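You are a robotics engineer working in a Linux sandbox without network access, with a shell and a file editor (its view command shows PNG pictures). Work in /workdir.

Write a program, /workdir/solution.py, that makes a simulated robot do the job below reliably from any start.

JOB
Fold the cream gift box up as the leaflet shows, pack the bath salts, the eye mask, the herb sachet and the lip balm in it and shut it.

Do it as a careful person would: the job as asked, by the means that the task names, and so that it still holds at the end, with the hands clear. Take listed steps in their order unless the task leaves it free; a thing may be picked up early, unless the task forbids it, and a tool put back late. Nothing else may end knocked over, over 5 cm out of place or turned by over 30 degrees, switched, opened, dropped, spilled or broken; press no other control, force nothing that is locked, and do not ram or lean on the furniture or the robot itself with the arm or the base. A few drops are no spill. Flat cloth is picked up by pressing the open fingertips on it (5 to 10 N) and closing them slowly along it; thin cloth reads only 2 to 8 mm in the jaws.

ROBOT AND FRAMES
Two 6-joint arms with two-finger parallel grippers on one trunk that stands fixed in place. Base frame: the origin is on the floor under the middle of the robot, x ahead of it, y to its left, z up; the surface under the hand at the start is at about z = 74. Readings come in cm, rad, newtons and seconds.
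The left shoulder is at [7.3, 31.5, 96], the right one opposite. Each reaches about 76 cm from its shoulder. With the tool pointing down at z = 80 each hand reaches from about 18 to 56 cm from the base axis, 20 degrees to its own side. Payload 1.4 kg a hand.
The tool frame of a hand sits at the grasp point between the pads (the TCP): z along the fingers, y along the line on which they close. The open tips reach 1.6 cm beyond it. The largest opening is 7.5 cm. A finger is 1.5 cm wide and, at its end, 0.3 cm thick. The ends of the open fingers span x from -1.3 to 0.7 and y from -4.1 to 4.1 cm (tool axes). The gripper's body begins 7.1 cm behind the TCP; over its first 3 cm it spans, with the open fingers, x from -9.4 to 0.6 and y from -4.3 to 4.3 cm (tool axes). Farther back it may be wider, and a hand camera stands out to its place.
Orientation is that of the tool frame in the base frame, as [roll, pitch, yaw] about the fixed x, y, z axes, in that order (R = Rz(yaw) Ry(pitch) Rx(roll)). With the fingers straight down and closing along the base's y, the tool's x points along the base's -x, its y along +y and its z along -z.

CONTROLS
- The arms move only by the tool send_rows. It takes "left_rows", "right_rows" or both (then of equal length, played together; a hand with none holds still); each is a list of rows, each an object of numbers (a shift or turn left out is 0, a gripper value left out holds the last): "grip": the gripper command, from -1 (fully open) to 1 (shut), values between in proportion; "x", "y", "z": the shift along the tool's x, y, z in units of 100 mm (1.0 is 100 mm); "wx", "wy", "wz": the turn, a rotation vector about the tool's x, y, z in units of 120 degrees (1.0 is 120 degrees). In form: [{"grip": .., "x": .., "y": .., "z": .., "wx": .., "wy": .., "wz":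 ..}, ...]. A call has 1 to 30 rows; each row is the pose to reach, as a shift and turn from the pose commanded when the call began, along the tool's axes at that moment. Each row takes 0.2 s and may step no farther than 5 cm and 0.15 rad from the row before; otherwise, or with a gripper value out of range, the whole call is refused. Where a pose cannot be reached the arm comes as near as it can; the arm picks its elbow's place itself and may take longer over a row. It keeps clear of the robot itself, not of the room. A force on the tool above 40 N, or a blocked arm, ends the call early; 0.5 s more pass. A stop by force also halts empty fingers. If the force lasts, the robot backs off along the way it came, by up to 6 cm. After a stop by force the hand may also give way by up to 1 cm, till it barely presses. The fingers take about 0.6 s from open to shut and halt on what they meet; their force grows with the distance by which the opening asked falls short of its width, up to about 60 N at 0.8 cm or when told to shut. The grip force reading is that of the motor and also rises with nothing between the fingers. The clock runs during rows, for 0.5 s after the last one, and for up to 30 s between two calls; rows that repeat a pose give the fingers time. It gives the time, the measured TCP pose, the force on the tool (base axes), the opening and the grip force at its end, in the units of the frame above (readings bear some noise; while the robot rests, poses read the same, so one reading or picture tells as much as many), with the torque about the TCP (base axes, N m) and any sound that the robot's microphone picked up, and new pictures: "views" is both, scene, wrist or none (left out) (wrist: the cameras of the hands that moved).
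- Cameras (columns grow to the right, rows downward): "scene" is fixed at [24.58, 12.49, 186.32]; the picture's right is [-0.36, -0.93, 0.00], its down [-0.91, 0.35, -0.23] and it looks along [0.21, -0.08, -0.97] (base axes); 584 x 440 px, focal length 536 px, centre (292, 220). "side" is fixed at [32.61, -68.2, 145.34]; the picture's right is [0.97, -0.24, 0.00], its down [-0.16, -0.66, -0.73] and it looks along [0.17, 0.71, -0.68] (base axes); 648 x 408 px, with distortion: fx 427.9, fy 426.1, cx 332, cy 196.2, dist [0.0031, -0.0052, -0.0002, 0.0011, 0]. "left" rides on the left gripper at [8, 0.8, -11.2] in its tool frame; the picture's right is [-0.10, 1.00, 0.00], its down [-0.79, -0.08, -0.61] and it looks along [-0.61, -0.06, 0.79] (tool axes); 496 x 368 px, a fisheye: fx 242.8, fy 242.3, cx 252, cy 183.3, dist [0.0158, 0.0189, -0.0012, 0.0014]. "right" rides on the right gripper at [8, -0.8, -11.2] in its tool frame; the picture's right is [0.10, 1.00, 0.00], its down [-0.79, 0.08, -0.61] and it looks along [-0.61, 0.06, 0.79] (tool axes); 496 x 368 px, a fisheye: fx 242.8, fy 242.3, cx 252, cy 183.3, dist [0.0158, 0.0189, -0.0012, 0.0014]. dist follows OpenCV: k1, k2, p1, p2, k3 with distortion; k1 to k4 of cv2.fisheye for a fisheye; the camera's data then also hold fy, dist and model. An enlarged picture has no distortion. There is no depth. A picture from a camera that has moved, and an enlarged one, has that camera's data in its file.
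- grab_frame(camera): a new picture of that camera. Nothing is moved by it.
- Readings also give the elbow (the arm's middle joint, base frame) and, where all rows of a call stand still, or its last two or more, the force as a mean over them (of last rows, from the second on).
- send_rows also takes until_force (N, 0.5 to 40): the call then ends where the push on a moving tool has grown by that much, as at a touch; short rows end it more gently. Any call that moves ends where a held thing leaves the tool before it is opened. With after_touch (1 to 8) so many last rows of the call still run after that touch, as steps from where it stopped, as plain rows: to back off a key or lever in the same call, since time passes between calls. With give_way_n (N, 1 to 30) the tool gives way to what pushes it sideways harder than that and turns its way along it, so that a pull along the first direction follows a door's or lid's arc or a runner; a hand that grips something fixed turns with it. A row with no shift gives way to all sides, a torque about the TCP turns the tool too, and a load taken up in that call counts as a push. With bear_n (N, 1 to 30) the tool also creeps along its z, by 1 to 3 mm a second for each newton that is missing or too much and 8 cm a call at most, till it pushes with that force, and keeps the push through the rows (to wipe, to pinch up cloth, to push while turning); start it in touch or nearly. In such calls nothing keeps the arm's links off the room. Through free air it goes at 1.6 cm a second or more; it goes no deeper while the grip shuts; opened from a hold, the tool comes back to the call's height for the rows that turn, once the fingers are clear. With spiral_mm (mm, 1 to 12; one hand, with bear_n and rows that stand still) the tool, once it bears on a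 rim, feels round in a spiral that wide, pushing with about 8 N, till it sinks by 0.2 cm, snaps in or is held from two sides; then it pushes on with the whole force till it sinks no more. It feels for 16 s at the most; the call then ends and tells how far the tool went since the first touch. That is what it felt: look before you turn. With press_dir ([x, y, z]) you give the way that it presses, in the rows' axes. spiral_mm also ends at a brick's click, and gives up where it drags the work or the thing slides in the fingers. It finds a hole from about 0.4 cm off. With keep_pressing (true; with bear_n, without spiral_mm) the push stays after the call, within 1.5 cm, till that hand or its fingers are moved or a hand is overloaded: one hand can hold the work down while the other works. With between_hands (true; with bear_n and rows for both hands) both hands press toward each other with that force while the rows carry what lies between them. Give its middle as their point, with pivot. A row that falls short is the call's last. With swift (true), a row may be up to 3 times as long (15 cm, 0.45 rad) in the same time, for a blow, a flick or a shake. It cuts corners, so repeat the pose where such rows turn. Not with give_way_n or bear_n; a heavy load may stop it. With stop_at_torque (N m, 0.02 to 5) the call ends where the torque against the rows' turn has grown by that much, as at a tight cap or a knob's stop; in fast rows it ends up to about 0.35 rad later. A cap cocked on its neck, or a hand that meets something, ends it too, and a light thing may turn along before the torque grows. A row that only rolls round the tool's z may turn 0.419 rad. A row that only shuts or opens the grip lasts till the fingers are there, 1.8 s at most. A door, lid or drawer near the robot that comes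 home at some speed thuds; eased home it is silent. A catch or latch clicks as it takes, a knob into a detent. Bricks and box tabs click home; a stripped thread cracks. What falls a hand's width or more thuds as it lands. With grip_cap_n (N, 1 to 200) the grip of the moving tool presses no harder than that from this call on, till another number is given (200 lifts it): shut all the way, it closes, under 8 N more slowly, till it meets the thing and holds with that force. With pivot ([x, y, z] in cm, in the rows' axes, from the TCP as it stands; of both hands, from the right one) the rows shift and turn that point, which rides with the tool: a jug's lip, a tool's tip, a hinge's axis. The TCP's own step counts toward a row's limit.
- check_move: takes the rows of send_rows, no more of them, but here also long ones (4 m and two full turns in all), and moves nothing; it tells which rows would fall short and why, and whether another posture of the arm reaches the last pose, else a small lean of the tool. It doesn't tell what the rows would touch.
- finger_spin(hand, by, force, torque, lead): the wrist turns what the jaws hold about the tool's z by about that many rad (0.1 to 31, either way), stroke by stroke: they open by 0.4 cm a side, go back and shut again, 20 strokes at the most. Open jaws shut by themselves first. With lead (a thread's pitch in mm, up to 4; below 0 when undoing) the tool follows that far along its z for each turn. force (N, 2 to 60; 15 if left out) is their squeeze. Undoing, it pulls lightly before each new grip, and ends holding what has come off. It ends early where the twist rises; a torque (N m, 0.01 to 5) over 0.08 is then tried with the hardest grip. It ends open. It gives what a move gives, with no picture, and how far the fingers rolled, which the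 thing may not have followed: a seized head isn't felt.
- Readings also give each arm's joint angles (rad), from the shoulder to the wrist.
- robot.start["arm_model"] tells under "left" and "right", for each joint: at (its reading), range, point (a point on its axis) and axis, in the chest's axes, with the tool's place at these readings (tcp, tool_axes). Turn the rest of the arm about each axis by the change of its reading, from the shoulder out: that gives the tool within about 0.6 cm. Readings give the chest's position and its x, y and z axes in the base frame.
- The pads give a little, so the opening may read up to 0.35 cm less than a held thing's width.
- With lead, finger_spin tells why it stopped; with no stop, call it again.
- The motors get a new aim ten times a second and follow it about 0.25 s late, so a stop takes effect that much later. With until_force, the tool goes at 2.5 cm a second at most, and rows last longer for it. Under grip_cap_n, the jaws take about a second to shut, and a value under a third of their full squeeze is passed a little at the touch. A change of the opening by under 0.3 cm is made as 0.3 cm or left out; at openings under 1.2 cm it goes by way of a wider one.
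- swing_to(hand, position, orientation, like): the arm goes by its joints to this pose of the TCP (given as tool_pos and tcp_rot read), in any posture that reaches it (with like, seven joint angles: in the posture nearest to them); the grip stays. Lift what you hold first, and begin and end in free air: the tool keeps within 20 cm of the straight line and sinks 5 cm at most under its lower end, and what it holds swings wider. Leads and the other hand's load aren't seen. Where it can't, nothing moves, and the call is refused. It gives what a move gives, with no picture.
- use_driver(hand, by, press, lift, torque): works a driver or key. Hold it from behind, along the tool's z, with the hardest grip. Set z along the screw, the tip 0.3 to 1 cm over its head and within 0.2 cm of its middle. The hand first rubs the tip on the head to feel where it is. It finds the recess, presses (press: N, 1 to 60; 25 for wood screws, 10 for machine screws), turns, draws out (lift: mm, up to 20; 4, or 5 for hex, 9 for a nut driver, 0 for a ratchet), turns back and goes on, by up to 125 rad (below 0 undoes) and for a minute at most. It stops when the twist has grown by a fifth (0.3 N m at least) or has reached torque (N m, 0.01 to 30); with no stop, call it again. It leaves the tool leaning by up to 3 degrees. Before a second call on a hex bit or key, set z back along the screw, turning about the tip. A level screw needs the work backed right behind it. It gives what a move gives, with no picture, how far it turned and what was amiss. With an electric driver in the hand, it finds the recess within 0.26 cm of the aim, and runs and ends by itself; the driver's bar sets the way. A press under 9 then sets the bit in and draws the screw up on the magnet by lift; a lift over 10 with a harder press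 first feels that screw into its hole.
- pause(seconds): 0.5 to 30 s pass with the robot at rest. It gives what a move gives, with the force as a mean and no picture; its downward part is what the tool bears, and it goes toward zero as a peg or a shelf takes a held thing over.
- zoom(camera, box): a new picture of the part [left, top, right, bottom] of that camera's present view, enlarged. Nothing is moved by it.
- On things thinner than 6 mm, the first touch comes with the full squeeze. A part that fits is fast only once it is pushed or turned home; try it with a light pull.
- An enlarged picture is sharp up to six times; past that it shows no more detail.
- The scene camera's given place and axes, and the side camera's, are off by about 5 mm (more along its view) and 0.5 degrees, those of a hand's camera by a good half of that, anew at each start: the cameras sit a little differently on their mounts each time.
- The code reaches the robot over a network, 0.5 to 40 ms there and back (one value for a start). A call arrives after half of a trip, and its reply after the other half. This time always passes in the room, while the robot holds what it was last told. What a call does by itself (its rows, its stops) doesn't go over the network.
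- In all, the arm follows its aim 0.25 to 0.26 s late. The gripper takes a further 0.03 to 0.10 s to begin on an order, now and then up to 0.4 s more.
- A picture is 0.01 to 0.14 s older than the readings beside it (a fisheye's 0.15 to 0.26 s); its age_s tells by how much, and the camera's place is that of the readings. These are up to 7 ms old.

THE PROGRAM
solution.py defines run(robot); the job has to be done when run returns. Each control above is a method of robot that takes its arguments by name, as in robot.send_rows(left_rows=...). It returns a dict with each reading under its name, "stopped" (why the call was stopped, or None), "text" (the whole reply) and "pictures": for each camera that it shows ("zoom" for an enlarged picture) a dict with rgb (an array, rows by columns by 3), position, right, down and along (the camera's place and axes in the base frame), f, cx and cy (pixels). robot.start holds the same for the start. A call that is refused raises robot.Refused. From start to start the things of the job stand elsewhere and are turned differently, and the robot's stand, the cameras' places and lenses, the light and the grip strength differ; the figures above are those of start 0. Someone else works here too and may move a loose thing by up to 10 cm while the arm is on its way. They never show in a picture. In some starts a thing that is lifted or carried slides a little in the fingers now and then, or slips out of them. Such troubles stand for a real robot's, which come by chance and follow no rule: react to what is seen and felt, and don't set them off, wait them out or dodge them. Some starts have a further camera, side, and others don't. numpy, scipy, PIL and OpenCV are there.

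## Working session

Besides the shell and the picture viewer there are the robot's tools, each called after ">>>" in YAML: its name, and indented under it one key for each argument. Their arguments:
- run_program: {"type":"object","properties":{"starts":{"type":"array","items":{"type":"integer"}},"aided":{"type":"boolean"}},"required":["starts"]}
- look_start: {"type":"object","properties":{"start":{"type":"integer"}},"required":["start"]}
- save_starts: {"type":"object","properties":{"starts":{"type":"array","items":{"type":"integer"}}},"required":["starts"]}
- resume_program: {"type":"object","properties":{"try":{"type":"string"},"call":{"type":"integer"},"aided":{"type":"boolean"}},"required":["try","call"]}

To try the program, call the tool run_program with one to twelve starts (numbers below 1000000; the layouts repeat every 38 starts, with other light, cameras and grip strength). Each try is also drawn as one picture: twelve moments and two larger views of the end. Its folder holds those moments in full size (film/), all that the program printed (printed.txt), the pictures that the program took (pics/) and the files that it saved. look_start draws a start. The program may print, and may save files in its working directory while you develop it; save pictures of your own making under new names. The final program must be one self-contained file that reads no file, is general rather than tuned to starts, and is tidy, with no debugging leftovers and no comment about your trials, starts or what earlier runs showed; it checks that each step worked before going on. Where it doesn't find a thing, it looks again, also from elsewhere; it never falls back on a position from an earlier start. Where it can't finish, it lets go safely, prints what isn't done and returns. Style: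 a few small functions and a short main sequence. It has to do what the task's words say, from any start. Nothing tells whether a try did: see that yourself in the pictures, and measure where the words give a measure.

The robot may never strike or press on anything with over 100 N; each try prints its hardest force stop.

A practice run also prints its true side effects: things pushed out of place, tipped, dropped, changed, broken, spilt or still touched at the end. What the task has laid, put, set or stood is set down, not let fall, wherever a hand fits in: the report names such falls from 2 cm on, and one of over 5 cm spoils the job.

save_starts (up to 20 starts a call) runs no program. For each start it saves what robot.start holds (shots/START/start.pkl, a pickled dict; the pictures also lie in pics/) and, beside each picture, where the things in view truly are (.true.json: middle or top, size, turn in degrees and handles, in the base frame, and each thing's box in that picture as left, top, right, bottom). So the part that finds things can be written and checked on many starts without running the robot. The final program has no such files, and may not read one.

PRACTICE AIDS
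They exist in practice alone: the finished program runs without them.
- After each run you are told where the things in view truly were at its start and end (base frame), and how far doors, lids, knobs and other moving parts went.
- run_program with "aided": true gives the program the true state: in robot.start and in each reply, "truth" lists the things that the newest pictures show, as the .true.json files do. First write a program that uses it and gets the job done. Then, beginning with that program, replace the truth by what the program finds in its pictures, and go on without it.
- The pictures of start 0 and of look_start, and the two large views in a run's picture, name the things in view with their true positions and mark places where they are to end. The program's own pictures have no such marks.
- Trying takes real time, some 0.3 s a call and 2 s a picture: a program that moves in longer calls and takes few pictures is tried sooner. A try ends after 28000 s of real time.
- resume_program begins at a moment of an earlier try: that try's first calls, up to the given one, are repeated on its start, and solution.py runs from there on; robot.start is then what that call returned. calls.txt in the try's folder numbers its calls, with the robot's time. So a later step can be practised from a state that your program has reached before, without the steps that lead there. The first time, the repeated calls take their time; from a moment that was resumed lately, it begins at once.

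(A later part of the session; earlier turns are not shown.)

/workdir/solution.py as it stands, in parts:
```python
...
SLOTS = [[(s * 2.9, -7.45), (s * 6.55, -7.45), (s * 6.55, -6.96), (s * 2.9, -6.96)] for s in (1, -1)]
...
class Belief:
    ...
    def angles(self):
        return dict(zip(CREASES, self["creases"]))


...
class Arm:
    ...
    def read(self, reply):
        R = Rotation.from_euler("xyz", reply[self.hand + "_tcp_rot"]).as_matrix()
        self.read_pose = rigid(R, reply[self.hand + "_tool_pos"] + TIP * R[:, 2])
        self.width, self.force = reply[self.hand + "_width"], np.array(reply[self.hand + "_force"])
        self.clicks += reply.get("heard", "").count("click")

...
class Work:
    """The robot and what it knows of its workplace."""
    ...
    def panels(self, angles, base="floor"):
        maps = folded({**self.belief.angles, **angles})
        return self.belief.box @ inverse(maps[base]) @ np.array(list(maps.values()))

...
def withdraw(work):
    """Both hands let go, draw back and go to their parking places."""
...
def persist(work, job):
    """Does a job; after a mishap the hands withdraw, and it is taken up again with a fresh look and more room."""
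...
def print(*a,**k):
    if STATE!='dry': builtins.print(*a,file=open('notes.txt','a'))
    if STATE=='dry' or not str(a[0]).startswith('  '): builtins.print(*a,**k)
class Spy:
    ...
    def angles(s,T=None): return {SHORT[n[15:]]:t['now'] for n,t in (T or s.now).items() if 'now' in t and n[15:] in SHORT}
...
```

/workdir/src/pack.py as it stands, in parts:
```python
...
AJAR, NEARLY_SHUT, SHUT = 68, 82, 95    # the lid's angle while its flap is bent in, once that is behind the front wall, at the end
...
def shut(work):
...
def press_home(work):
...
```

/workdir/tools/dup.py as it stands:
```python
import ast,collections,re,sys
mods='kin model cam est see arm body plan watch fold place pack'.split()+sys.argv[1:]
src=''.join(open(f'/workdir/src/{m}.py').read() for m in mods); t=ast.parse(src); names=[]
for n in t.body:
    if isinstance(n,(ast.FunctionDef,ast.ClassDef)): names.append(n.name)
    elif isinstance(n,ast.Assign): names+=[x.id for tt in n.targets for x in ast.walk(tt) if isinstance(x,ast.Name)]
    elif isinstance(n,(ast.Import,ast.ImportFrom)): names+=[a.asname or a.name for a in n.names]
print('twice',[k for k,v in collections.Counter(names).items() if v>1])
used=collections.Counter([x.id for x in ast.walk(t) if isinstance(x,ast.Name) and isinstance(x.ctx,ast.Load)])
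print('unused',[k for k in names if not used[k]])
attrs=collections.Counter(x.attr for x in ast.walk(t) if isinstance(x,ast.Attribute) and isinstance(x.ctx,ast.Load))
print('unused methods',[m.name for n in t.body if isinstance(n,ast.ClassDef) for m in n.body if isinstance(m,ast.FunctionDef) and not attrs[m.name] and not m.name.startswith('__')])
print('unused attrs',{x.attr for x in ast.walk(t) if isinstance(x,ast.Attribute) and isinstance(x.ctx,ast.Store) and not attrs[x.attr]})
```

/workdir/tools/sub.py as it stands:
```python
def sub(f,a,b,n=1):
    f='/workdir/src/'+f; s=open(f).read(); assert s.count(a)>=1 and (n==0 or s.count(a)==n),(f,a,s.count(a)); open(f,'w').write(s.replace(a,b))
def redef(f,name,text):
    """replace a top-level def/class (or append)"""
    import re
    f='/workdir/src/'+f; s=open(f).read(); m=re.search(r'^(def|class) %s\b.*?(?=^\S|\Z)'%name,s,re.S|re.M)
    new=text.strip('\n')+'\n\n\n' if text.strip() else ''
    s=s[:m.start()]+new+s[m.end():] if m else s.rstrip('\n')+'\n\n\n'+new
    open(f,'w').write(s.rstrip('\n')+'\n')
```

```bash
cd /workdir && cat src/fold.py
```

```text
# ---------------------------------------------------------------- folding by pushing

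Flap = namedtuple("Flap", "shares out end spots force")
FLAPS = {   # how a bend is shared among its creases, the way out, its free end, places along that, the push against it (N)
    "side+": Flap({"side+": 1.0}, np.array([1, 0, 0]), 13.5, (-3, 0, 3), 11.0),
    "side-": Flap({"side-": 1.0}, np.array([-1, 0, 0]), 13.5, (-3, 0, 3), 11.0),
    "front": Flap({"front": 0.62, "top": 0.2, "inner": 0.18}, np.array([0, -1, 0]), 18.08, (0,), 5.0),
}
# Where the box is best placed for each part of the work: x, y and its turn.
FOR_WALLS, FOR_WINGS, FOR_LID = (37, -12, 175), (42, -9, 140), (38, -10, 165)
FOR_PACKING, FOR_SHUTTING = (35, -4, 160), (38, -10, 180)
OVERHANG_FROM = 27  # with the table's edge so far off, the near side can stick out over it
TAPER = 14.0        # degrees between a finger's back and the tool's axis
OVERBEND = 140      # a little past the most that a crease bends; only so it stays near a right angle
HEEL = np.array([-10.4, 0, -7.9])      # the corner of the gripper's body, from the fingertips
ATTEMPTS = 9
SIDES, BACK_EARS = ("side+", "side-"), ("back ear+", "back ear-")
WALL_SPOTS = (0, -1, 3)     # where a side wall is held; nearer the front, a finger would unlatch the inner wall
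LATCHED = {"front": 90, "top": 77, "inner": 102, "front ear+": 90, "front ear-": 90, "side+": 88.5, "side-": 88.5}
UNLATCHED = {"front": 52, "top": 40, "inner": 72}
CREEP = 4.0         # seconds for which a bend is held


def stages(*stops, by):
    """Evenly spaced rows of numbers through the stops; none changes by more than `by` at a time."""
    rows = [np.array(stops[0], float)]
    for a, b in zip(stops, stops[1:]):
        rows += list(np.linspace(a, b, int(np.abs(np.subtract(b, a)).max() / by) + 2)[1:])
    return rows


def crease_moment(angle, rest):
    """N cm that a crease takes at an angle, coming from the one at which it rests."""
    return 0.55 * np.clip(angle - rest, 0, 0.36 * angle + 6.4)


def flap_step(flap, option, now, angles, roll, depth, squeeze=0.0):
    """Shut fingers, rolled inward, with their back on a flap's free end and their tips `depth` past it."""
    spot, camera, pitch = option
    along, last = cross(flap.out, UP), list(flap.shares)[-1]
    panel = folded(angles)[last]
    axes = panel[:3, :3] @ np.column_stack([along, flap.out, UP])
    R = turn(along, roll) @ turn(flap.out, pitch) @ frame(-UP, camera * along)
    down = turn(along, roll + TAPER) @ -UP
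    past = down if down @ axes[:, 2] < 0 else -axes[:, 1]
    tip = carry(panel, flap.end * flap.out + spot * along) + depth * past + 0.2 * turn(along, roll) @ flap.out
    return Step(rigid(R, tip), 0.0, angles, axes, crease_moment(angles[last], now[last]) / 4.0, squeeze)


def bend(flap, angles):
    return sum(angles[name] for name in flap.shares)


def bent(flap, now, total):
    """A flap's angles when it is bent on from the present ones to that total."""
    return {name: now[name] + share * (total - bend(flap, now)) for name, share in flap.shares.items()}


def end_height(flap, angles):
    return carry(folded(angles)[list(flap.shares)[-1]], flap.end * flap.out)[2]


def prise_steps(flap, option, now):
    """A flap that lies flat rises by friction on its edge, so long as the finger's back overhangs it."""
    rows = stages((0, 0), (22, 15), (35, 18), by=3.3)
    return [flap_step(flap, option, now, bent(flap, now, a), roll, 0, flap.force) for a, roll in rows]


def side_steps(flap, option, now, depth):
    start = bend(flap, now)
    squeeze = np.interp(start, (15, 35), (8.0, 2.0))
    rows = stages((start, -10, depth, squeeze), (max(45, start + 5), -10, depth, 0.75 * squeeze), by=7)[:-1]
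    rows += stages(rows.pop(), (max(75, start + 8), 0, 1.3, 2.0), (90, 0, 1.6, 0.0), (OVERBEND, 0, 1.4, 0.0), by=12)
    steps = [flap_step(flap, option, now, bent(flap, now, a), *more) for a, *more in rows]
    return steps + [steps[-1]._replace(load=steps[-1].load + 2)]


def front_steps(flap, option, now, depth):
    first = np.clip(end_height(flap, now) - 1.0, depth, 2.4)
    rows = stages((now["front"], 1, -12, first, 4.0), (max(48, now["front"] + 5), 6, -12, (first + depth) / 2, 2.0), (84, 8, -15, 1.3, 0.0), by=10)
    return [flap_step(flap, option, now, dict(front=front, top=top, inner=top), *more) for front, top, *more in rows]


def roll_steps(flap, option, now, depth):
    """One of the open fingers leads the inner wall high over the ears and tucks it in; the other stands the front wall up and backs it."""
    start, steps = min(bend(flap, now), 150), []
    stops = ((start, now["front"], 2, 2.0, np.interp(start, (105, 150), (-15, -58)), 4.8),
             (150, min(72, now["front"] + max(134 - start, 0)), 3, 1.8, -58, 4.8), (153, 74, 3, 1.8, -57, 3.9),
             (162, 85, 3, 1.8, -47, 3.9), (174, 86, 4, 1.6, -35, 3.9), (197, 85, 8, 1.6, -15, 3.9), (236, 85, 30, 1.6, 0, 3.9))
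    for a, front, top, depth, roll, width in stages(*stops, by=12):
        step = flap_step(flap, option, now, dict(front=front, top=top, inner=a - front - top), roll, depth)
        step = step._replace(pose=shifted(step.pose, turn(cross(flap.out, UP), roll) @ flap.out * width / 2), width=width)
        if a > 178:
            steps.append(step._replace(axes=-np.eye(3), load=np.interp(a, (160, 200, 230), (2, 6, 8))))
        else:
            steps.append(step._replace(axes=turn([-1, 0, 0], front) @ np.diag([-1, -1, 1]), load=min((front - now["front"]) / 18, 3.0),
                                       squeeze=np.interp(a, (160, 175), (0.3, 1.8))))
    R, x = steps[-1].pose[:3, :3], steps[-1].pose[0, 3]
    return steps + [Step(rigid(R, [x, -7.45, z - (R @ HEEL)[2]]), 1.05, LATCHED) for z in (5.15, 10.0)]


def flap_options(flap):
    return [((pitch / 25) ** 2 + abs(spot) / 40, (spot, camera, pitch))
            for spot, camera, pitch in product(flap.spots, (1, -1), (0, -12, 12, -24, 24, -33, 33))]


def engage(work, arm, step):
    """Brings the fingertips to a flap's end, by way of the table if they belong on it. Returns how far off they read."""
    out = work.turned(unit(cross(UP, step.axes[:, 0])))
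    travel(work, arm, shifted(work.belief.box @ step.pose, 1.2 * out + 1.2 * UP), step.width)
    aim(work, arm)
    start, down = work.belief.box @ step.pose, np.zeros(3)
    if step.pose[2, 3] > 0.3 or work.on_table(step.pose[:3, 3]) < 0:
        arm.move(shifted(start, 1.0 * out), pace=0.5)
        arm.settle(0.2)
    else:
        down = -4 * UP
        arm.move(shifted(start, 0.9 * out - 0.2 * UP), pace=0.3, push=down / 2)
        start[2, 3] = arm.pose[2, 3]
    if step.squeeze > 5:
        arm.move(start, pace=0.25, push=-5 * out + down)
        arm.follow([arm.wanted] * 4, push=-step.squeeze * out + down)
    work.note(arm, step, arm.pose[:3, 3] - (work.belief.box @ step.pose)[:3, 3])
    return np.clip(arm.pose[:3, 3] - (work.belief.box @ step.pose)[:3, 3], -0.7, 0.7) * (step.squeeze > 5)


def prise(work, arm, steps):
    """Tells whether the flap came up; the gap that it then leaves is too small to be seen."""
    lifted = sweep(work, arm, steps[1:], engage(work, arm, steps[0]))
    if lifted:
        work.robot.pause(seconds=CREEP)
    arm.shift(2.0 * work.turned(unit(cross(UP, steps[0].axes[:, 0]))), pace=0.5)
    return lifted


def push_over(work, arm, steps, back):
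    """Pushes a flap along the steps, holds it there, and goes back with it till it has sprung back."""
    offset = engage(work, arm, steps[0])
    if sweep(work, arm, steps[1:], offset):
        work.robot.pause(seconds=CREEP)
        arm.move(*[shifted(work.belief.box @ step.pose, offset) for step in back], pace=1.2)
    arm.move(at_height(arm.goal, max(TABLE + 6.5, arm.goal[2, 3] + 2.5)), pace=1.5)


def raise_side(work, arm, steps):
    work.expected = dict.fromkeys(steps[0].angles, 81)
    back = [step for step in steps[::-1] if sum(step.angles.values()) > 60]
    push_over(work, arm, steps, back + [back[-1]._replace(pose=shifted(back[-1].pose, -back[-1].axes[:, 2]))])


def raise_front(work, arm, steps):
    work.expected = {"front": 45}
    push_over(work, arm, steps, [steps[-1]._replace(pose=shifted(steps[-1].pose, [0, -5, 0]))])


def latch(work, arm, pose):
    """The gripper's body presses on the wall's top while the jaws knead the inner wall. Tells whether both tabs clicked."""
    heel, clicks = wrench(-UP, work.turned(0.8 * pose[:3, :3] @ HEEL)), arm.clicks + 2
    arm.move(work.belief.box @ pose, pace=0.12, push=10 * heel, width=(arm.width, 1.05), hold=2)
    work.expected = dict(UNLATCHED)
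    for force, width in product((20, 20, 22, 23, 24, 25, 26, 27, 28, 29), (0.6, 1.6)):
        if arm.clicks < clicks and np.linalg.norm(arm.lack) < 2:
            aside = work.turned([0, 1, 0])
            arm.shift(-(arm.lack @ aside) * aside * (width > 1 and force < 23), push=force * heel, width=width, hold=4)
            work.note(arm, Step(pose, 0, LATCHED), arm.force)
    return arm.clicks >= clicks


def roll_over(work, arm, steps):
    work.expected = {"front": 48, "top": 0.7 * work.belief.angles["top"], "inner": 70}
    latched = sweep(work, arm, steps[1:-2], engage(work, arm, steps[0]), stuck=1.9) and latch(work, arm, steps[-2].pose)
    arm.follow([arm.wanted] * 4, width=max(3.0, arm.width))
    arm.move(work.belief.box @ steps[-1].pose, width=(arm.width, 6.8))
    if not latched:
        return inspect(work)
    work.expected = {}
    for name, angle in LATCHED.items():
        work.belief.assume(name, angle, 0.2)


def fold_flap(work, name, make_steps, perform, least, start=None, may_prise=False, ways=None, also=()):
    """Folds a flap up from the table, with the other hand pressing the floor down, till it stays bent by the least angle.
    start() opens a gap under it."""
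    flap, failed = FLAPS[name], []
    spots = [(cross([*spot, 0], flap.out)[2] ** 2 / 8 + (spot @ flap.out[:2] - 2) ** 2 / 60, spot) for spot in FLOOR]

    def gap(option):
        """The room under the flap's end; a fingertip can't stand on the table close to its edge."""
        height, behind = end_height(flap, work.belief.angles), work.on_table(flap.end * flap.out + option[0] * cross(flap.out, UP))
        return 1.3 if behind < -2.0 else min(height, 1.3) if behind > 2.0 or height > 0.8 else -1.0

    @lru_cache(None)
    def keys(option, room):
        now = work.belief.angles
        steps = make_steps(flap, option, now if room > 0.3 else bent(flap, now, 10), max(room, 0.8))
        first = steps[0] if room > 0.3 else prise_steps(flap, option, now)[0]
        lifted = [] if room > 0.3 else prise_steps(flap, option, now)[-1:]
        return steps[-1:] + steps[-3::-3] + [first, first._replace(pose=shifted(first.pose, 1.2 * (flap.out + UP)))] + lifted

    def plan():
        options = [(cost + failed.count(option), option) for cost, option in ways or flap_options(flap) if gap(option) > (-1 if may_prise else 0.3)]
        return share_out(work, options, lambda option: keys(option, gap(option)), (*flap.shares, *also), partial(choose_pin, spots))

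    for attempt in range(ATTEMPTS):
        if bend(flap, work.belief.angles) > least - attempt:
            return
        if start:
            start()
        keys.cache_clear()
        arm, option, pin = with_room(work, FOR_WALLS, plan)
        pin_down(work, arm.partner, pin)
        brace(work, 0.5 * flap.force * flap.out)
        if gap(option) > 0.3:
            perform(work, arm, make_steps(flap, option, work.belief.angles, gap(option)))
            look(work, arm)
        elif prise(work, arm, prise_steps(flap, option, work.belief.angles)):
            work.belief.assume(name, 9.0, 0.2)
            continue
        failed.append(option)
        if work.belief.angles[name] < 22:
            work.belief.assume(name, 0.0, 0.2)
    raise Trouble(f"the {name} doesn't stay up")


def rolled(roll, pitch, camera):
    return turn([1, 0, 0], roll) @ turn([0, 1, 0], pitch) @ frame(-UP, [camera, 0, 0])


def nudge_steps(name, now, option):
    """Shut fingers come down behind a back ear, push it inward, and rise again."""
    point = [np.sign(PANELS[name][3][0][0]) * 11.8, 11.2, -0.3]
    return [Step(rigid(rolled(*option), carry(folded({**now, name: angle})[name], point) + up * UP), 0.0, {name: max(angle, now[name])})
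            for angle, up in ((50, 3.0), (50, 0.2), (75, 0), (92, 0), (106, 0), (84, 0), (78, 3.0))]


def square_ears(work):
    """Nudges the back ears inward unless they are seen to stand square; one that sticks out blocks the back wall."""
    options = [(((roll + 10) / 25) ** 2 + (pitch / 30) ** 2, (roll, pitch, camera))
               for roll, pitch, camera in product((-10, 5, -25), (0, 15, -15, 30, -30), (1, -1))]
    if work.belief.angles["back"] > 30:
        return
    let_go(work)
    withdraw(work)
    work.expected = dict.fromkeys(BACK_EARS, 74)
    look(work)
    for name in BACK_EARS:
        if work.belief.angles[name] < 78 or work.caution:
            cost, arm, option, _ = share_out(work, options, partial(nudge_steps, name, work.belief.angles), (name,), None)
            if cost < UNFIT:
                steps = nudge_steps(name, work.belief.angles, option)
                travel(work, arm, work.belief.box @ steps[0].pose, 0)
                aim(work, arm)
                arm.move(*[work.belief.box @ step.pose for step in steps], pace=0.6)
                work.belief.assume(name, 82, 3.0)
                work.belief.doubt("box", [0.7, 0.7, 0, 0.04])
                locate(work, [box_view(work), hand_view(work, arm)])


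# ---------------------------------------------------------------- folding by gripping and turning

def grip_step(name, angles, middle, approach, camera, width=0.0):
    """Jaws on a panel's two faces: they come along `approach` and are centred on a point of the blank."""
    R = frame(approach, camera * cross(UP, approach))
    return Step(folded(angles)[name] @ rigid(R, np.array([*middle, CARD / 2]) + R @ [0.9, 0, 1.3]), width, angles)


def wall_hold(name, angle, spot, slant, camera):
    s = PANELS[name][2][0]
    return grip_step(name, {name: angle}, (s * 11.8, spot), turn(UP, slant) @ [-s, 0, 0], camera)


def drawn_back(step):
    return step._replace(pose=step.pose @ rigid(np.eye(3), -3.8 * UP), width=max(step.width, 2.5))


def twist_steps(name, now, middle, approach, camera, early, *stops, lifts=(0, 0, 0)):
    """Open jaws come over a panel, turned `early` degrees ahead of it, shut, take it through the stops and leave it.
    lifts: the upward force (N) at each stop."""
    start = {key: now[key] for key in stops[-1]}
    over = grip_step(name, start, middle, approach, camera, 3.0 + early / 10)
    ahead = grip_step(name, {**start, name: start[name] + early}, middle, approach, camera)
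    pad = rigid(np.eye(3), [-0.9, 0, -1.3])
    over = over._replace(pose=rigid(ahead.pose[:3, :3], (over.pose @ pad)[:3, 3]) @ inverse(pad))
    rows = stages(*[[lift, *(stop[key] for key in start)] for lift, stop in zip((0, *lifts), (ahead.angles, *stops))], by=7)
    steps = [grip_step(name, dict(zip(start, row)), middle, approach, camera)._replace(load=lift) for lift, *row in rows]
    return [drawn_back(over), over, *steps, drawn_back(steps[-1])]


def rest_after(angle):
    return 0.64 * (angle - 12)


def peaks(steps, names):
    """The steps at which these creases are bent most."""
    return sorted({int(np.argmax([step.angles[name] for step in steps])) for name in names})


def twist(work, arm, names, steps):
    """Plays such steps, and waits where a crease is bent most."""
    travel(work, arm, work.belief.box @ steps[0].pose, steps[0].width)
    aim(work, arm)
    work.expected = steps[0].angles
    poses, reached = [work.belief.box @ step.pose for step in steps], 2
    arm.move(poses[0])
    arm.settle(0.2)
    arm.move(poses[1], pace=1.2)
    arm.move(poses[2], pace=0.5, width=(steps[1].width, 0), hold=3)
    work.note(arm, steps[2], np.zeros(3))
    for peak in peaks(steps, names):
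        arm.move(*poses[reached + 1:peak + 1], pace=2.0, push=steps[peak].load * UP)
        work.robot.pause(seconds=CREEP)
        work.note(arm, steps[peak], np.zeros(3))
        reached = peak
    work.expected = {**steps[-1].angles, **{name: 0.9 * rest_after(max(step.angles[name] for step in steps)) for name in names}}
    if steps[0].base == "floor":
        arm.move(*poses[reached + 1:-1], pace=2.0)
    else:
        arm.move(*poses[reached + 1:-2], pace=2.0)
        let_go(work, [work.turned(turn(UP, by) @ [*PANELS[steps[0].base][2], 0.2]) * 2.5 for by in (-80, 0, 80)])
        arm.move(poses[-2], pace=1.0)
    arm.grip(steps[-1].width, hold=1)
    arm.move(poses[-1], pace=1.5)


def fold_by_twist(work, names, options, make_steps, touching, spots, liked, least, sagging=()):
    """Bends creases till the first stays at the least angle. spots: where the other hand may press the card down."""
    @lru_cache(None)
    def keys(option):
        steps = make_steps(work.belief.angles, *option)
        return [steps[k] for k in (*peaks(steps, names), 0, 1, -1, *range(4, max(peaks(steps, names)) - 1, 3))]

    for attempt in range(5):
        if work.belief.angles[names[0]] > least - 2 * attempt:
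            return
        keys.cache_clear()
        arm, option, pin = with_room(work, liked, lambda: share_out(work, options, keys, touching, spots and partial(choose_pin, spots)))
        pin_down(work, arm.partner, pin) if spots else stand_back(work, arm.partner)
        twist(work, arm, names, make_steps(work.belief.angles, *option))
        work.expected.update(sagging)
        look(work, arm, away=True)
    raise Trouble(f"the {names[0]} doesn't stay folded")


def fold_ear(work, name):
    side, (s, e) = PANELS[name][0], np.sign(PANELS[name][3][0])

    def make_steps(now, camera, early, slant, end):
        return twist_steps(name, now, (s * 12.0, e * 11.1), turn(UP, slant) @ [-s, 0, 0], camera, early,
                           {side: 87, name: now[name] + early + 10}, {side: 87, name: end}, {side: 84, name: rest_after(end) + 4})

    options = [((early / 35) ** 2 + (slant / 20) ** 2 + (155 - end) / 10, (camera, early, slant, end)) for camera, early, slant, end
               in product((1, -1), (0, 15, 30, 42), (0, -10, 10, -20, 20), (155, 145, 115))
               if rest_after(end) > work.belief.angles[name] + 5]
    spots = [(0.0, spot) for spot in [*product((-4, 0, 4), (-4, 4)), (0, 0), *product((-4, 0, 4), (-15.5, 17, 23))]]
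    fold_by_twist(work, [name], options, make_steps, (name, side), spots, FOR_WALLS, 79)


def crease_front(work):
    """Turns the inner wall over while the front wall leans out; a mere push would bend the front wall too far."""
    def make_steps(now, camera, spot, slant, front, end):
        return twist_steps("inner", now, (spot, -16.7), turn(UP, slant) @ [0, 1, 0], camera, 10,
                           {"front": front, "top": 10, "inner": end}, {"front": 42, "top": 2, "inner": rest_after(end)}, lifts=(-5, 0))

    options = [((slant / 30) ** 2 + abs(spot) / 20 + (118 - end) / 12 + (35 - front) / 30, (camera, spot, slant, front, end))
               for camera, spot, slant, front, end in product((1, -1), (0, -2, 2), (0, -15, 15, -30, 30), (35, 22, 12), (118, 110, 100))]
    fold_by_twist(work, ["inner"], options, make_steps, ("inner", "top"), None, FOR_WALLS, 50)


def raise_back(work):
    """Lifts the lid by its far end, which starts its crease, and then pulls the back wall upright."""
    def make_steps(now, camera, early, spot, slant):
        return twist_steps("flap", now, (spot, 30.6), turn(UP, slant) @ [0, -1, 0], camera, early, {"back": 22, "lid": 66, "flap": 12},
                           {"back": 88, "lid": 10, "flap": 0}, {"back": 42, "lid": 24, "flap": 10}, lifts=(0, 8, 0))

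    options = [(((early - 30) / 25) ** 2 + (slant / 30) ** 2 + abs(spot) / 20, (camera, early, spot, slant))
               for camera, early, spot, slant in product((1, -1), (0, 20, 30, 42), (0, -3, 3), (0, -15, 15, -30, 30))]
    spots = [((5 - spot[1]) / 8, spot) for spot in FLOOR]
    fold_by_twist(work, ["back", "lid"], options, make_steps, ("flap", "lid"), spots, FOR_LID, 30)


def fold_wing(work, name):
    """A wing passes inside the side wall only if it stands square. The tuck flap gives way to the hand."""
    s = np.sign(PANELS[name][2][0])

    def make_steps(now, early, slant):
        held = {"back": now["back"], "lid": now["lid"]}
        return twist_steps(name, now, (s * 11.8, 25.1), turn(UP, -s * slant) @ [0, -1, 0], -s, early,
                           {**held, "flap": -30, name: 155}, {**held, "flap": 0, name: 92})

    options = [((early / 35) ** 2 + ((slant - 26) / 15) ** 2, (early, slant)) for early, slant in product((0, 15, 30, 42), (20, 27, 38))]
    fold_by_twist(work, [name], options, make_steps, (name, "lid", "flap"), ON_FLOOR, FOR_WINGS, 83)


def fold_tuck(work):
    """The flap is left with some spring; that is what holds the lid shut."""
    def make_steps(now, camera, early, spot, slant, back):
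        return twist_steps("flap", now, (spot, 30.6), turn(UP, slant) @ [0, -1, 0], camera, early,
                           {"back": back, "lid": back - 18, "flap": 115}, {"back": back + 14, "lid": back, "flap": rest_after(115)})

    options = [((early / 35) ** 2 + (slant / 30) ** 2 + abs(spot) / 20 + (25 - back) / 5, (camera, early, spot, slant, back))
               for camera, early, spot, slant, back in product((1, -1), (0, 25), (0, -3, 3), (0, -15, 15, -30, 30), (25, 20, 15))]
    fold_by_twist(work, ["flap"], options, make_steps, ("flap", "lid"), ON_FLOOR, FOR_LID, 48, {"back": 18, "lid": 27})


def tip_floor(work, name, walls):
    """Starts a wall's crease: one hand presses that wall down, the other lifts the floor by a side that is up."""
    at, out = (np.array([*v, 0.0]) for v in PANELS[name][1:3])

    def make_steps(now, wall, spot, slant, camera, end):
        hold = wall_hold(wall, now[wall], spot, slant, camera)
        steps = [hold._replace(pose=inverse(folded({name: a})[name]) @ hold.pose, angles={wall: now[wall], name: a}, base=name)
                 for a, in stages((0,), (end,), (rest_after(end),), by=5)]
        return [drawn_back(steps[0]._replace(width=3.5)), steps[0]._replace(width=3.5), *steps, steps[0], drawn_back(steps[0])]

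    options = [(abs(spot) / 10 + (slant / 30) ** 2 + (42 - end) / 10, (wall, spot, slant, camera, end))
               for wall, spot, slant, camera, end in product(walls, WALL_SPOTS, (0, -15, 15, -30, 30), (1, -1), (42, 33))]
    spots = [(abs(along) / 10, (at + 2 * out + along * cross(UP, out))[:2]) for along in (-5, -2.5, 0, 2.5, 5)]
    fold_by_twist(work, [name], options, make_steps, (name, *walls), spots, FOR_WALLS, 9)


# ---------------------------------------------------------------- the leaflet's steps

def fold_sides(work):
    far, near = SIDES if work.turned([1, 0, 0])[0] > 0 else SIDES[::-1]
    fold_flap(work, far, side_steps, raise_side, 74, may_prise=True)
    if work.edge > OVERHANG_FROM:
        with suppress(NoRoom):
            return fold_flap(work, near, side_steps, raise_side, 74)
    fold_flap(work, near, side_steps, raise_side, 74, partial(tip_floor, work, near, [far]))


def fold_ears(work):
    for name in ("back ear+", "back ear-", "front ear-", "front ear+"):
        fold_ear(work, name)


def fold_front(work):
    fold_flap(work, "front", front_steps, raise_front, 38, partial(tip_floor, work, "front", SIDES))


def roll_front(work):
    """The back wall's crease is started before the tabs go in, as tipping the floor could shake them loose."""
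    ways = [(cost + 0.5 * (camera > 0), (spot * camera, camera, -pitch * camera)) for (cost, pitch), spot, camera in product(((0, 25), (1, 20)), (5, 4, 6.3), (1, -1))]
    crease_front(work)
    with suppress(NoRoom):
        tip_floor(work, "back", SIDES)
    fold_flap(work, "front", roll_steps, roll_over, 262, ways=ways, also=("front ear+", "front ear-"))


def fold_back(work):
    if work.belief.angles["back"] < 6:
        tip_floor(work, "back", SIDES)
    square_ears(work)
    raise_back(work)


def fold_lid(work):
    fold_wing(work, "wing+")
    fold_wing(work, "wing-")
    fold_tuck(work)


def check_front(work):
    """Rolls the front wall over again if its tabs have come out."""
    if bend(FLAPS["front"], work.belief.angles) < 245:
        work.expected = {"front": 70}
        inspect(work)
    if work.belief.angles["front"] < 75:
        work.expected = dict(UNLATCHED)
        inspect(work)
        roll_front(work)
```

```bash
cd /workdir && cat src/pack.py
```

```text
# ---------------------------------------------------------------- packing

BERTHS = list(product((-3.7, 3.7), (-2.8, 3.1)))
INSIDE = np.array([[-8.5, -7.05], [8.5, 7.4]])
GIFT_GRIP = 8.0
SPARE = 2.6         # the jaws open by so much more than a gift's width
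THINNEST = 1.3      # jaws that are closer hold no gift
CARRY_HEIGHT = TABLE + 9.0
GRASPS = [((pitch / 35) ** 2 + (roll / 8) ** 2, (camera, pitch, roll))
          for camera, pitch, roll in product((1, -1), (0, 15, 30, 42, -15), (0, 9, -9))]


def grasp(camera, pitch, roll):
    """The hand's pose in a gift's own frame, with the jaws across its width."""
    R = turn(UP, 90 - 90 * camera) @ turn([1, 0, 0], roll) @ turn([0, 1, 0], pitch) @ frame(-UP, [1, 0, 0])
    return rigid(R, R @ [0.5, 0, 0.5])


def berth_pose(name, berth, way, pitch, roll):
    """A gift in the box; it may be set down on one edge first."""
    R = turn(UP, way) @ turn([1, 0, 0], roll) @ turn([0, 1, 0], pitch)
    return rigid(R, [*berth, CARD + np.abs(R[2]) @ GIFTS[name].size / 2])


def reach_cost(work, arm, pose, width):
    """For fingers that go down among the gifts."""
    if joint_margin(arm.hand, pose) < 0.06:
        return np.inf
    return awkward(work, arm.hand, joints_for(arm.hand, shifted(pose, 3.5 * UP)), width, work.panels({}))[0]


def plan_packing(work, name, berth):
    """The cost, the arm, its grasp and the gift's pose in the box."""
    width, options = GIFTS[name].size[1], []
    for arm, (cost, option) in product(work.arms, GRASPS):
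        cost += reach_cost(work, arm, placed(work.gifts[name]) @ grasp(*option), OPEN)
        options += [(cost + (pitch / 10) ** 2 + (roll / 15) ** 2, (arm, grasp(*option), berth_pose(name, berth, way, pitch, roll)))
                    for way, pitch, roll in product((0, 180), (0, -10, 10), (0, -12, 12)) if cost < UNFIT]

    def cost(option, budget):
        pose = option[2] @ option[1]
        return stroke_cost(work, option[0], [Step(pose, width + 1, {}), Step(shifted(pose, 7 * UP), width + 1, {})], ("floor",))[0]

    best, lowest = cheapest(options, cost)
    return (lowest, *(best or (None,) * 3))


def next_gift(work, names):
    """The plan for the first of these gifts; the berths are shared out so that the others get in, too."""
    free = [berth for berth in BERTHS if berth not in work.packed.values()]
    plans = {pair: plan_packing(work, *pair) for pair in product(names, free)}
    berths = min(permutations(free), key=lambda berths: sum(min(plans[pair][0], 20 + 10 * (pair[0] == names[0])) for pair in zip(names, berths)))
    return (*plans[names[0], berths[0]], names[0], berths[0])


def finger_room(gifts, pose, opening):
    """The least gap between the fingertips and the gifts, seen from above."""
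    tips = carry(pose, plane((0.6, -0.6, -1.8), np.array([-1, 1]) * (opening / 2 + 0.2), 0).reshape(-1, 3))
    return min((np.abs(carry(inverse(placed(place)), tips)) - np.divide(GIFTS[name].size, 2))[:, :2].max(1).min()
               for name, place in gifts.items())


def roomiest(gifts, pose, width):
    """That gap at its best, and how far the hand shifts along its jaws for it; a neighbour may lie close."""
    rooms = {aside: finger_room(gifts, pose @ rigid(np.eye(3), [0, aside, 0]), min(width + SPARE, OPEN)) for aside in np.linspace(-1.1, 1.1, 23)}
    aside = max(rooms, key=lambda aside: min(rooms[aside], 1.0) - abs(aside) / 100)
    return rooms[aside], aside


def handy(work, name):
    room, _ = roomiest(work.gifts, placed(work.gifts[name]) @ grasp(1, 0, 0), GIFTS[name].size[1])
    return room > 0.3 and grasp_cost(work, work.gifts[name]) < 2.5


def grasp_cost(work, place):
    return min(cost + reach_cost(work, arm, placed(place) @ grasp(*option), OPEN) for arm, (cost, option) in product(work.arms, GRASPS))


def plan_fetching(work, name):
    """The cost, where on the board a far or hemmed-in gift is best put, the arm and its grasp. That may be by the ends, or askew."""
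    def crowded(place):
        return sum(5 * max(0.0, 7 - np.linalg.norm((other - place)[:2])) for other in work.gifts.values() if other is not here)

    def cost(option, budget):
        reach = max(reach_cost(work, option[0], placed(place) @ option[1], OPEN) for place in (here, there))
        return reach if reach > budget else reach + penalty(roomiest(work.gifts, placed(here) @ option[1], option[2])[0], 0.2, 0.6)

    here = work.gifts[name]
    there = min((np.array([*carry(work.board, [0, y, 0])[:2], *here[2:]]) for y in range(-11, 12, 2)),
                key=lambda place: grasp_cost(work, place) + crowded(place) + abs(np.linalg.norm(place - here) - 6) / 8)
    options = product(work.arms, (90, 0, 12, -12, 24, -24), (1, -1), (15, 30, 42, 51, 58, 64, -20, -33), (0, 7, -7), (0, 1, -1))
    best, lowest = cheapest([((pitch / 35) ** 2 + (roll / 8) ** 2 + abs(aside) + (skew / 20) ** 2 * (skew < 90),
                              (arm, rigid(turn(UP, skew), [0, 0, 0.1]) @ shifted(grasp(camera, pitch, roll), [aside, 0, 0]), GIFTS[name].size[skew < 90]))
                             for arm, skew, camera, pitch, roll, aside in options], cost)
    return (lowest, name, there, *(best or (None,) * 3))


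def draw_nearer(work, names):
    cost, name, there, arm, held, width = min((plan_fetching(work, name) for name in names), key=lambda plan: plan[0])
    if cost > UNFIT:
        raise Trouble(f"the {name} is out of reach")
    if pick(work, arm, name, held, width):
        set_down(work, arm, placed(there) @ held, 3.5)
        work.gifts[name] = there
        see_gift(work, hand_view(work, arm), name)


def come_over(work, arm, name, held, width):
    """Brings the open hand over a gift, following it if it has been moved. Tells whether it is there."""
    park(work, arm.partner)
    for _ in range(3):
        if reach_cost(work, arm, placed(work.gifts[name]) @ held, OPEN) > UNFIT:
            break
        travel(work, arm, shifted(placed(work.gifts[name]) @ held, 3.5 * UP), min(width + SPARE, OPEN))
        view = hand_view(work, arm)
        if see_gift(work, view, name) < 1.5:
            see_gifts(work, view, [other for other, place in work.gifts.items() if 0 < np.linalg.norm((place - work.gifts[name])[:2]) < 10])
            return True
    return False


def pick(work, arm, name, held, width):
    """Takes a gift up, unless a finger lands on something. Tells whether it is in the hand."""
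    if not come_over(work, arm, name, held, width):
        return False
    pose = placed(work.gifts[name]) @ held
    pose = pose @ rigid(np.eye(3), [0, roomiest(work.gifts, pose, width)[1], 0])
    arm.move(shifted(pose, 2.5 * UP), pace=1.0)
    arm.settle(0.12)
    arm.move(pose, pace=0.6)
    gripped = arm.lack[2] > -0.9
    if gripped:
        arm.settle(0.25)
        arm.grip(0, hold=4, squeeze=GIFT_GRIP)
        gripped = THINNEST < arm.width < width + 0.6
        if not gripped:
            arm.grip(min(arm.width + 1.0, OPEN))
    work.carried = (arm, pose) if gripped else None
    arm.shift(3.5 * UP, pace=1.2)
    return still_held(work, arm)


def still_held(work, arm):
    if arm.width < THINNEST:
        work.carried = None
    return bool(work.carried)


def put_in(work, arm, name, held, target):
    """Carries a gift into the box, following the box if it has been moved."""
    with suppress(Trouble):
        arm.move(arm.goal @ rigid(np.eye(3), (CARRY_HEIGHT - arm.goal[2, 3]) / arm.goal[2, 2] * UP), pace=1.5)
    for _ in range(3):
        travel(work, arm, at_height(work.belief.box @ target @ held, CARRY_HEIGHT))
        view = hand_view(work, arm)
        if not still_held(work, arm):
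            return
        if locate(work, [box_view(work), view]) < 2:
            return set_down(work, arm, work.belief.box @ target @ find_in_hand(view, name, held), 7.5)
    raise Trouble("the box doesn't stay in its place")


def pack_gift(work, arm, held, target, name):
    if pick(work, arm, name, held, GIFTS[name].size[1]):
        put_in(work, arm, name, held, target)
        view = hand_view(work, arm)
        locate(work, [box_view(work), view])
        see_gift(work, view, name)
        if room_beside(work, name) < -0.5:
            seek_gifts(work, [name])


def room_beside(work, name):
    """The least gap between a gift and the box's walls; negative if it isn't within them."""
    corners = carry(inverse(work.belief.box) @ placed(work.gifts[name]), CORNERS * GIFTS[name].size)[:, :2]
    return min((corners - INSIDE[0]).min(), (INSIDE[1] - corners).min())


def pack(work):
    let_go(work)
    for attempt in range(14):
        left = [name for name in GIFTS if name not in work.packed]
        near = [name for name in left if handy(work, name)]
        if not left:
            return
        if not near:
            draw_nearer(work, left)
            continue
        arm, held, target, name, berth = with_room(work, FOR_PACKING, lambda: next_gift(work, near))
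        pack_gift(work, arm, held, target, name)
        if room_beside(work, name) > -0.5:
            work.packed[name] = berth
    raise Trouble("the gifts don't get into the box")


# ---------------------------------------------------------------- shutting

FRONT = ("front", "top", "inner", "front ear+", "front ear-")
BACK = ("back", "lid", "flap", "back ear+", "back ear-")
AJAR, NEARLY_SHUT, SHUT = 68, 82, 95    # the lid's angle while its flap is bent in, once that is behind the front wall, at the end
TUCKED = 113        # bent so far, the flap passes behind the front wall
SPRUNG_OPEN = {"back": 48, "lid": 48, "flap": 62}
LID_DOWN = {"back": 88, "lid": 94, "flap": 86}


def lowering_steps(now, spot, pitch, camera):
    """Shut fingers push on the lid close to the hinge: the wings clear the ears only once the back wall is upright.
    A lid that lies too low for that is first raised by its far end."""
    slope, steps = now["back"] + now["lid"], []
    stops = [(now["back"], now["lid"], min(slope - 120, -25), 2.9, 0)]
    if slope < 56:
        stops = [(now["back"], now["lid"], -56, 13.5, 0), (32, 30, -56, 12, 0.5), (38, 34, -50, 2.2, 2)]
    stops += [(back, max(lid, now["lid"]), roll, 2.9, load) for back, lid, roll, load in ((58, 42, -32, 3.5), (91, 50, -25, 5))
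              if back > min(now["back"] + 10, 80)]
    for back, lid, roll, lever, load in stages(*stops, by=4):
        angles = {"back": back, "lid": lid}
        panel = folded(angles)["lid"]
        steps.append(Step(rigid(rolled(roll, pitch, camera), carry(panel, [spot, 12.8 + lever, -0.05])), 0.0, angles, panel[:3, :3], load))
    return [steps[0]._replace(pose=shifted(steps[0].pose, steps[0].axes @ [0, 2, -2])), *steps]


def behind_wall(spot, pitch, camera):
    return rigid(rolled(-28, pitch, camera), [spot, 8.2, 3.7])


def before_wall(spot, pitch, camera):
    return rigid(rolled(32, pitch, camera), [spot, -8.1, 3.3])


def astride(lid, flap, lever, load, spot, pitch, camera):
    """Open jaws over the lid's edge: one fingertip lies on the lid, the other where the tuck flap is at that angle,
    so far from its crease. The jaws stay too far apart to pinch the lid."""
    panels, square = folded({"back": 87, "lid": lid, "flap": flap}), {"back": 87, "lid": lid, "flap": 90}
    upper = carry(panels["lid"], [spot, min(21.6 + 0.9 * lever, 24.2), 0])
    lower = carry(panels["flap"], [spot, 27.6 + lever, 0])
    _, y, z = upper - lower
    pose = rigid(rolled(np.degrees(np.arctan2(z, y)), pitch, camera), (upper + lower) / 2)
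    return Step(pose, np.hypot(y, z), square, folded(square)["flap"][:3, :3], load)


def choose_tucking(work, arm, steps=(), others=()):
    def cost(option, budget):
        keys = [astride(*row, *option) for row in ((AJAR, 32, 4.2, 0), (NEARLY_SHUT, TUCKED, 2.9, 4), (SHUT, 12, 3.6, 0))]
        keys += [Step(before_wall(*option), 0.0, {}), Step(shifted(keys[0].pose, [0, 2.5, 4.5]), OPEN, {})]
        return stroke_cost(work, arm, keys, ("flap", "lid", *FRONT), others)[0]

    across = steps[0].pose[0, 3] if steps else 0
    return cheapest([((pitch / (22 if pitch * camera > 0 else 16)) ** 2 + abs(spot - across) / 3, (spot, pitch, camera))
                     for spot, pitch, camera in product((0, -2, 2), (0, -12, 12, -24, 24), (1, -1))], cost)


def plan_shutting(work):
    """The cost, the arm that raises the lid, its option, and that of the other one."""
    def keys(option):
        steps = lowering_steps(work.belief.angles, *option)
        return [*steps[:2], *steps[::-3], Step(behind_wall(*option), 0.0, {"back": 87, "lid": AJAR})]

    options = [((pitch / 25) ** 2 + abs(spot) / 5, (spot, pitch, camera)) for spot, pitch, camera in product((0, -2, 2), (0, 12, -12, 24, -24), (1, -1))]
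    return share_out(work, options, keys, BACK, choose_tucking)


def swing_lid_over(work, arm, option, stop):
    """The other hand stands before the front wall; the box would slide off otherwise."""
    stand_back(work, arm)
    travel(work, arm.partner, work.belief.box @ shifted(stop, [0, -1.8, 0]), 0)
    aim(work, arm.partner)
    arm.partner.move(work.belief.box @ stop, pace=0.4)
    travel(work, arm, work.belief.box @ lowering_steps(work.belief.angles, *option)[0].pose, 0)
    aim(work, arm)
    work.expected = dict(SPRUNG_OPEN)
    if not sweep(work, arm, lowering_steps(work.belief.angles, *option), stuck=2.0):
        raise Trouble("the lid catches on the walls")


def take_lid_over(work, arm, option, stop):
    """The hand from the front wall comes round onto the lid, and the other one goes behind the back wall."""
    hold = astride(AJAR, 32, 4.2, 0, *option)
    arm.shift(work.turned([0, -3.5, 1]), pace=1.2)
    arm.move(*[work.belief.box @ shifted(hold.pose, [0, *by]) for by in ((-5.5, 0.5), (-3, 6.5), (2.5, 5.5))], pace=1.5)
    arm.grip(hold.width, hold=1)
    arm.move(*[work.belief.box @ shifted(hold.pose, [0, *by]) for by in ((2.5, 4), (1, 2), (0, 0))], pace=0.6, push=-1.0 * UP)
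    work.note(arm, hold, arm.force)
    arm.partner.move(*[work.belief.box @ shifted(stop, [0, *by]) for by in ((0, 4), (2, 2.5), (2, 0))], pace=0.6)
    for name in ("back", "lid"):
        work.belief.assume(name, hold.angles[name], 2.0)
    aim(work, arm)
    arm.partner.move(work.belief.box @ stop, pace=0.4, push=work.turned([0, -1, 0]))


def tuck_in(work, arm, option):
    """The jaws bend the tuck flap in, take it down behind the front wall and let it spring against that.
    Tells whether it went in."""
    rest, deep = work.belief.angles["flap"], TUCKED + 6 * work.caution
    rows = stages((AJAR, rest - 24, 2.9, 0), (AJAR, rest, 2.9, 0), (AJAR, deep - 15, 2.9, 3.8), (AJAR, deep, 2.9, 4), by=13)
    sweep(work, arm, [astride(*row, *option) for row in rows + stages(rows[-1], (NEARLY_SHUT, deep, 2.9, 3.5), by=4)])
    tucked = arm.lack[2] > -1.1
    lid = NEARLY_SHUT if tucked else AJAR
    sweep(work, arm, [astride(lid, *row, *option)._replace(squeeze=-3) for row in ((95, 2.0, 1), (60, 1.0, 0), (15, 0.6, 0), (3, 3.6, 0))])
    return tucked


def press_lid(work, arm, option):
    """Presses the lid down, and gives its crease time to settle. Tells by the hand's height whether it has gone home."""
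    home = astride(SHUT, 12, 3.6, 0, *option)
    for force in (6, 10, 14):
        arm.move(work.belief.box @ home.pose, pace=0.5, push=-force * UP, hold=2)
        work.note(arm, home, arm.force)
        sunk = arm.lack[2] > -0.3 - force / 28
        if sunk:
            break
    work.robot.pause(seconds=2 * CREEP)
    arm.press(0 * UP)
    arm.shift(4 * UP, pace=0.7)
    return sunk


def lid_is_down(work):
    """Whether the box has a shut one's outline, and its lid hides the gifts."""
    withdraw(work)
    view, belief = box_view(work), work.belief
    before = belief.x.copy(), belief.P.copy()
    for name, angle in LID_DOWN.items():
        belief.assume(name, angle, 1.0)
    belief.doubt("box", [1.0, 1.0, 0, 0.04])
    lid = plane(np.arange(-6, 6.1, 0.5), np.arange(-5, 6.1, 0.5), 5.0)
    if locate(work, [view], 0.7) < 5 and view.at(view.cream, carry(belief.box, lid)).mean() > 0.7:
        work.expected = {}
        return True
    (belief.x, belief.P), work.expected = before, dict(SPRUNG_OPEN)
    return False


def shut(work):
    square_ears(work)
    arm, raising, tucking = with_room(work, FOR_SHUTTING, partial(plan_shutting, work))
    swing_lid_over(work, arm, raising, before_wall(*tucking))
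    take_lid_over(work, arm.partner, tucking, behind_wall(*raising))
    with suppress(Trouble):
        if tuck_in(work, arm.partner, tucking):
            press_lid(work, arm.partner, tucking)
    if not lid_is_down(work):
        raise Trouble("the tuck flap doesn't get behind the front wall")


def press_home(work):
    option, cost, arm = min(((*choose_tucking(work, arm), arm) for arm in work.arms), key=lambda plan: plan[1])
    if cost > UNFIT:
        raise Trouble("no hand reaches the lid")
    travel(work, arm, work.belief.box @ astride(AJAR, 25, 3.8, 0, *option).pose, OPEN)
    aim(work, arm)
    if not (press_lid(work, arm, option) and lid_is_down(work)):
        raise Trouble("the lid doesn't go home")
```

```bash
cd /workdir && cat > src/head.py <<'EOF'
"""Folds the gift box as the leaflet shows, packs the four gifts in it and shuts it.

The box is a model of hinged panels. Its place, its creases' angles and the errors of the arms and the cameras are kept
in one estimate, which pictures correct before and after every stroke. One hand holds the card down while the other folds.
"""
EOF
cat > src/main.py <<'EOF'


# ---------------------------------------------------------------- the job

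JOBS = (
    ("finding the box", survey),
    ("finding the gifts", get_ready),
    ("folding the sides up", fold_sides),
    ("folding the ears in", fold_ears),
    ("folding the front wall up", fold_front),
    ("rolling the front wall over till its tabs click", roll_front),
    ("folding the back wall up", fold_back),
    ("folding the lid's wings and flap in", fold_lid),
    ("checking the front wall", check_front),
    ("packing the gifts", pack),
    ("shutting the lid", shut),
    ("pressing the lid home", press_home),
)


def run(robot):
    work = Work(robot)
    for done, (_, job) in enumerate(JOBS):
        try:
            persist(work, job)
        except (Trouble, robot.Refused) as trouble:
            with suppress(Trouble, robot.Refused):
                withdraw(work)
            print(f"Stopped: {trouble}. Not done: {', '.join(name for name, _ in JOBS[done:])}.")
            return
    print("The box is folded, packed and shut.")
EOF
cat > tools/final.py <<'EOF'
"""final.py [out]: the single tidy file"""
import sys,py_compile,re
mods='head kin model cam est see arm body plan watch fold place pack main'.split()
src=''.join(open(f'/workdir/src/{m}.py').read() for m in mods)
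src=''.join(l for l in src.splitlines(True) if not re.match(r'\s*(work\.note\(|view\.area =|SLOTS =)',l))
out=sys.argv[1] if sys.argv[1:] else '/workdir/solution.py'
open(out,'w').write(src); py_compile.compile(out,doraise=True); print(len(src.splitlines()),'lines')
EOF
python3 - <<'EOF'
exec(open('/workdir/tools/sub.py').read())
sub('pack.py','''def press_home(work):
    option''','''def press_home(work):
    if work.belief.angles["lid"] < NEARLY_SHUT:
        shut(work)
    option''')
EOF
python3 tools/final.py && python3 tools/dup.py main && (python3 -m pyflakes solution.py || true); grep -n "note\|truth" solution.py | head; awk '{ if (length($0)>140) c++ } END {print c" long lines"}' solution.py
```

```text
2360 lines
twice ['Step']
unused ['SLOTS', 'run']
unused methods []
unused attrs {'area', '__doc__'}
464:    """Brings the belief in line with the box's outline in a picture. Returns the share of it that was found, and notes
14 long lines
python3.13: No module named pyflakes
```

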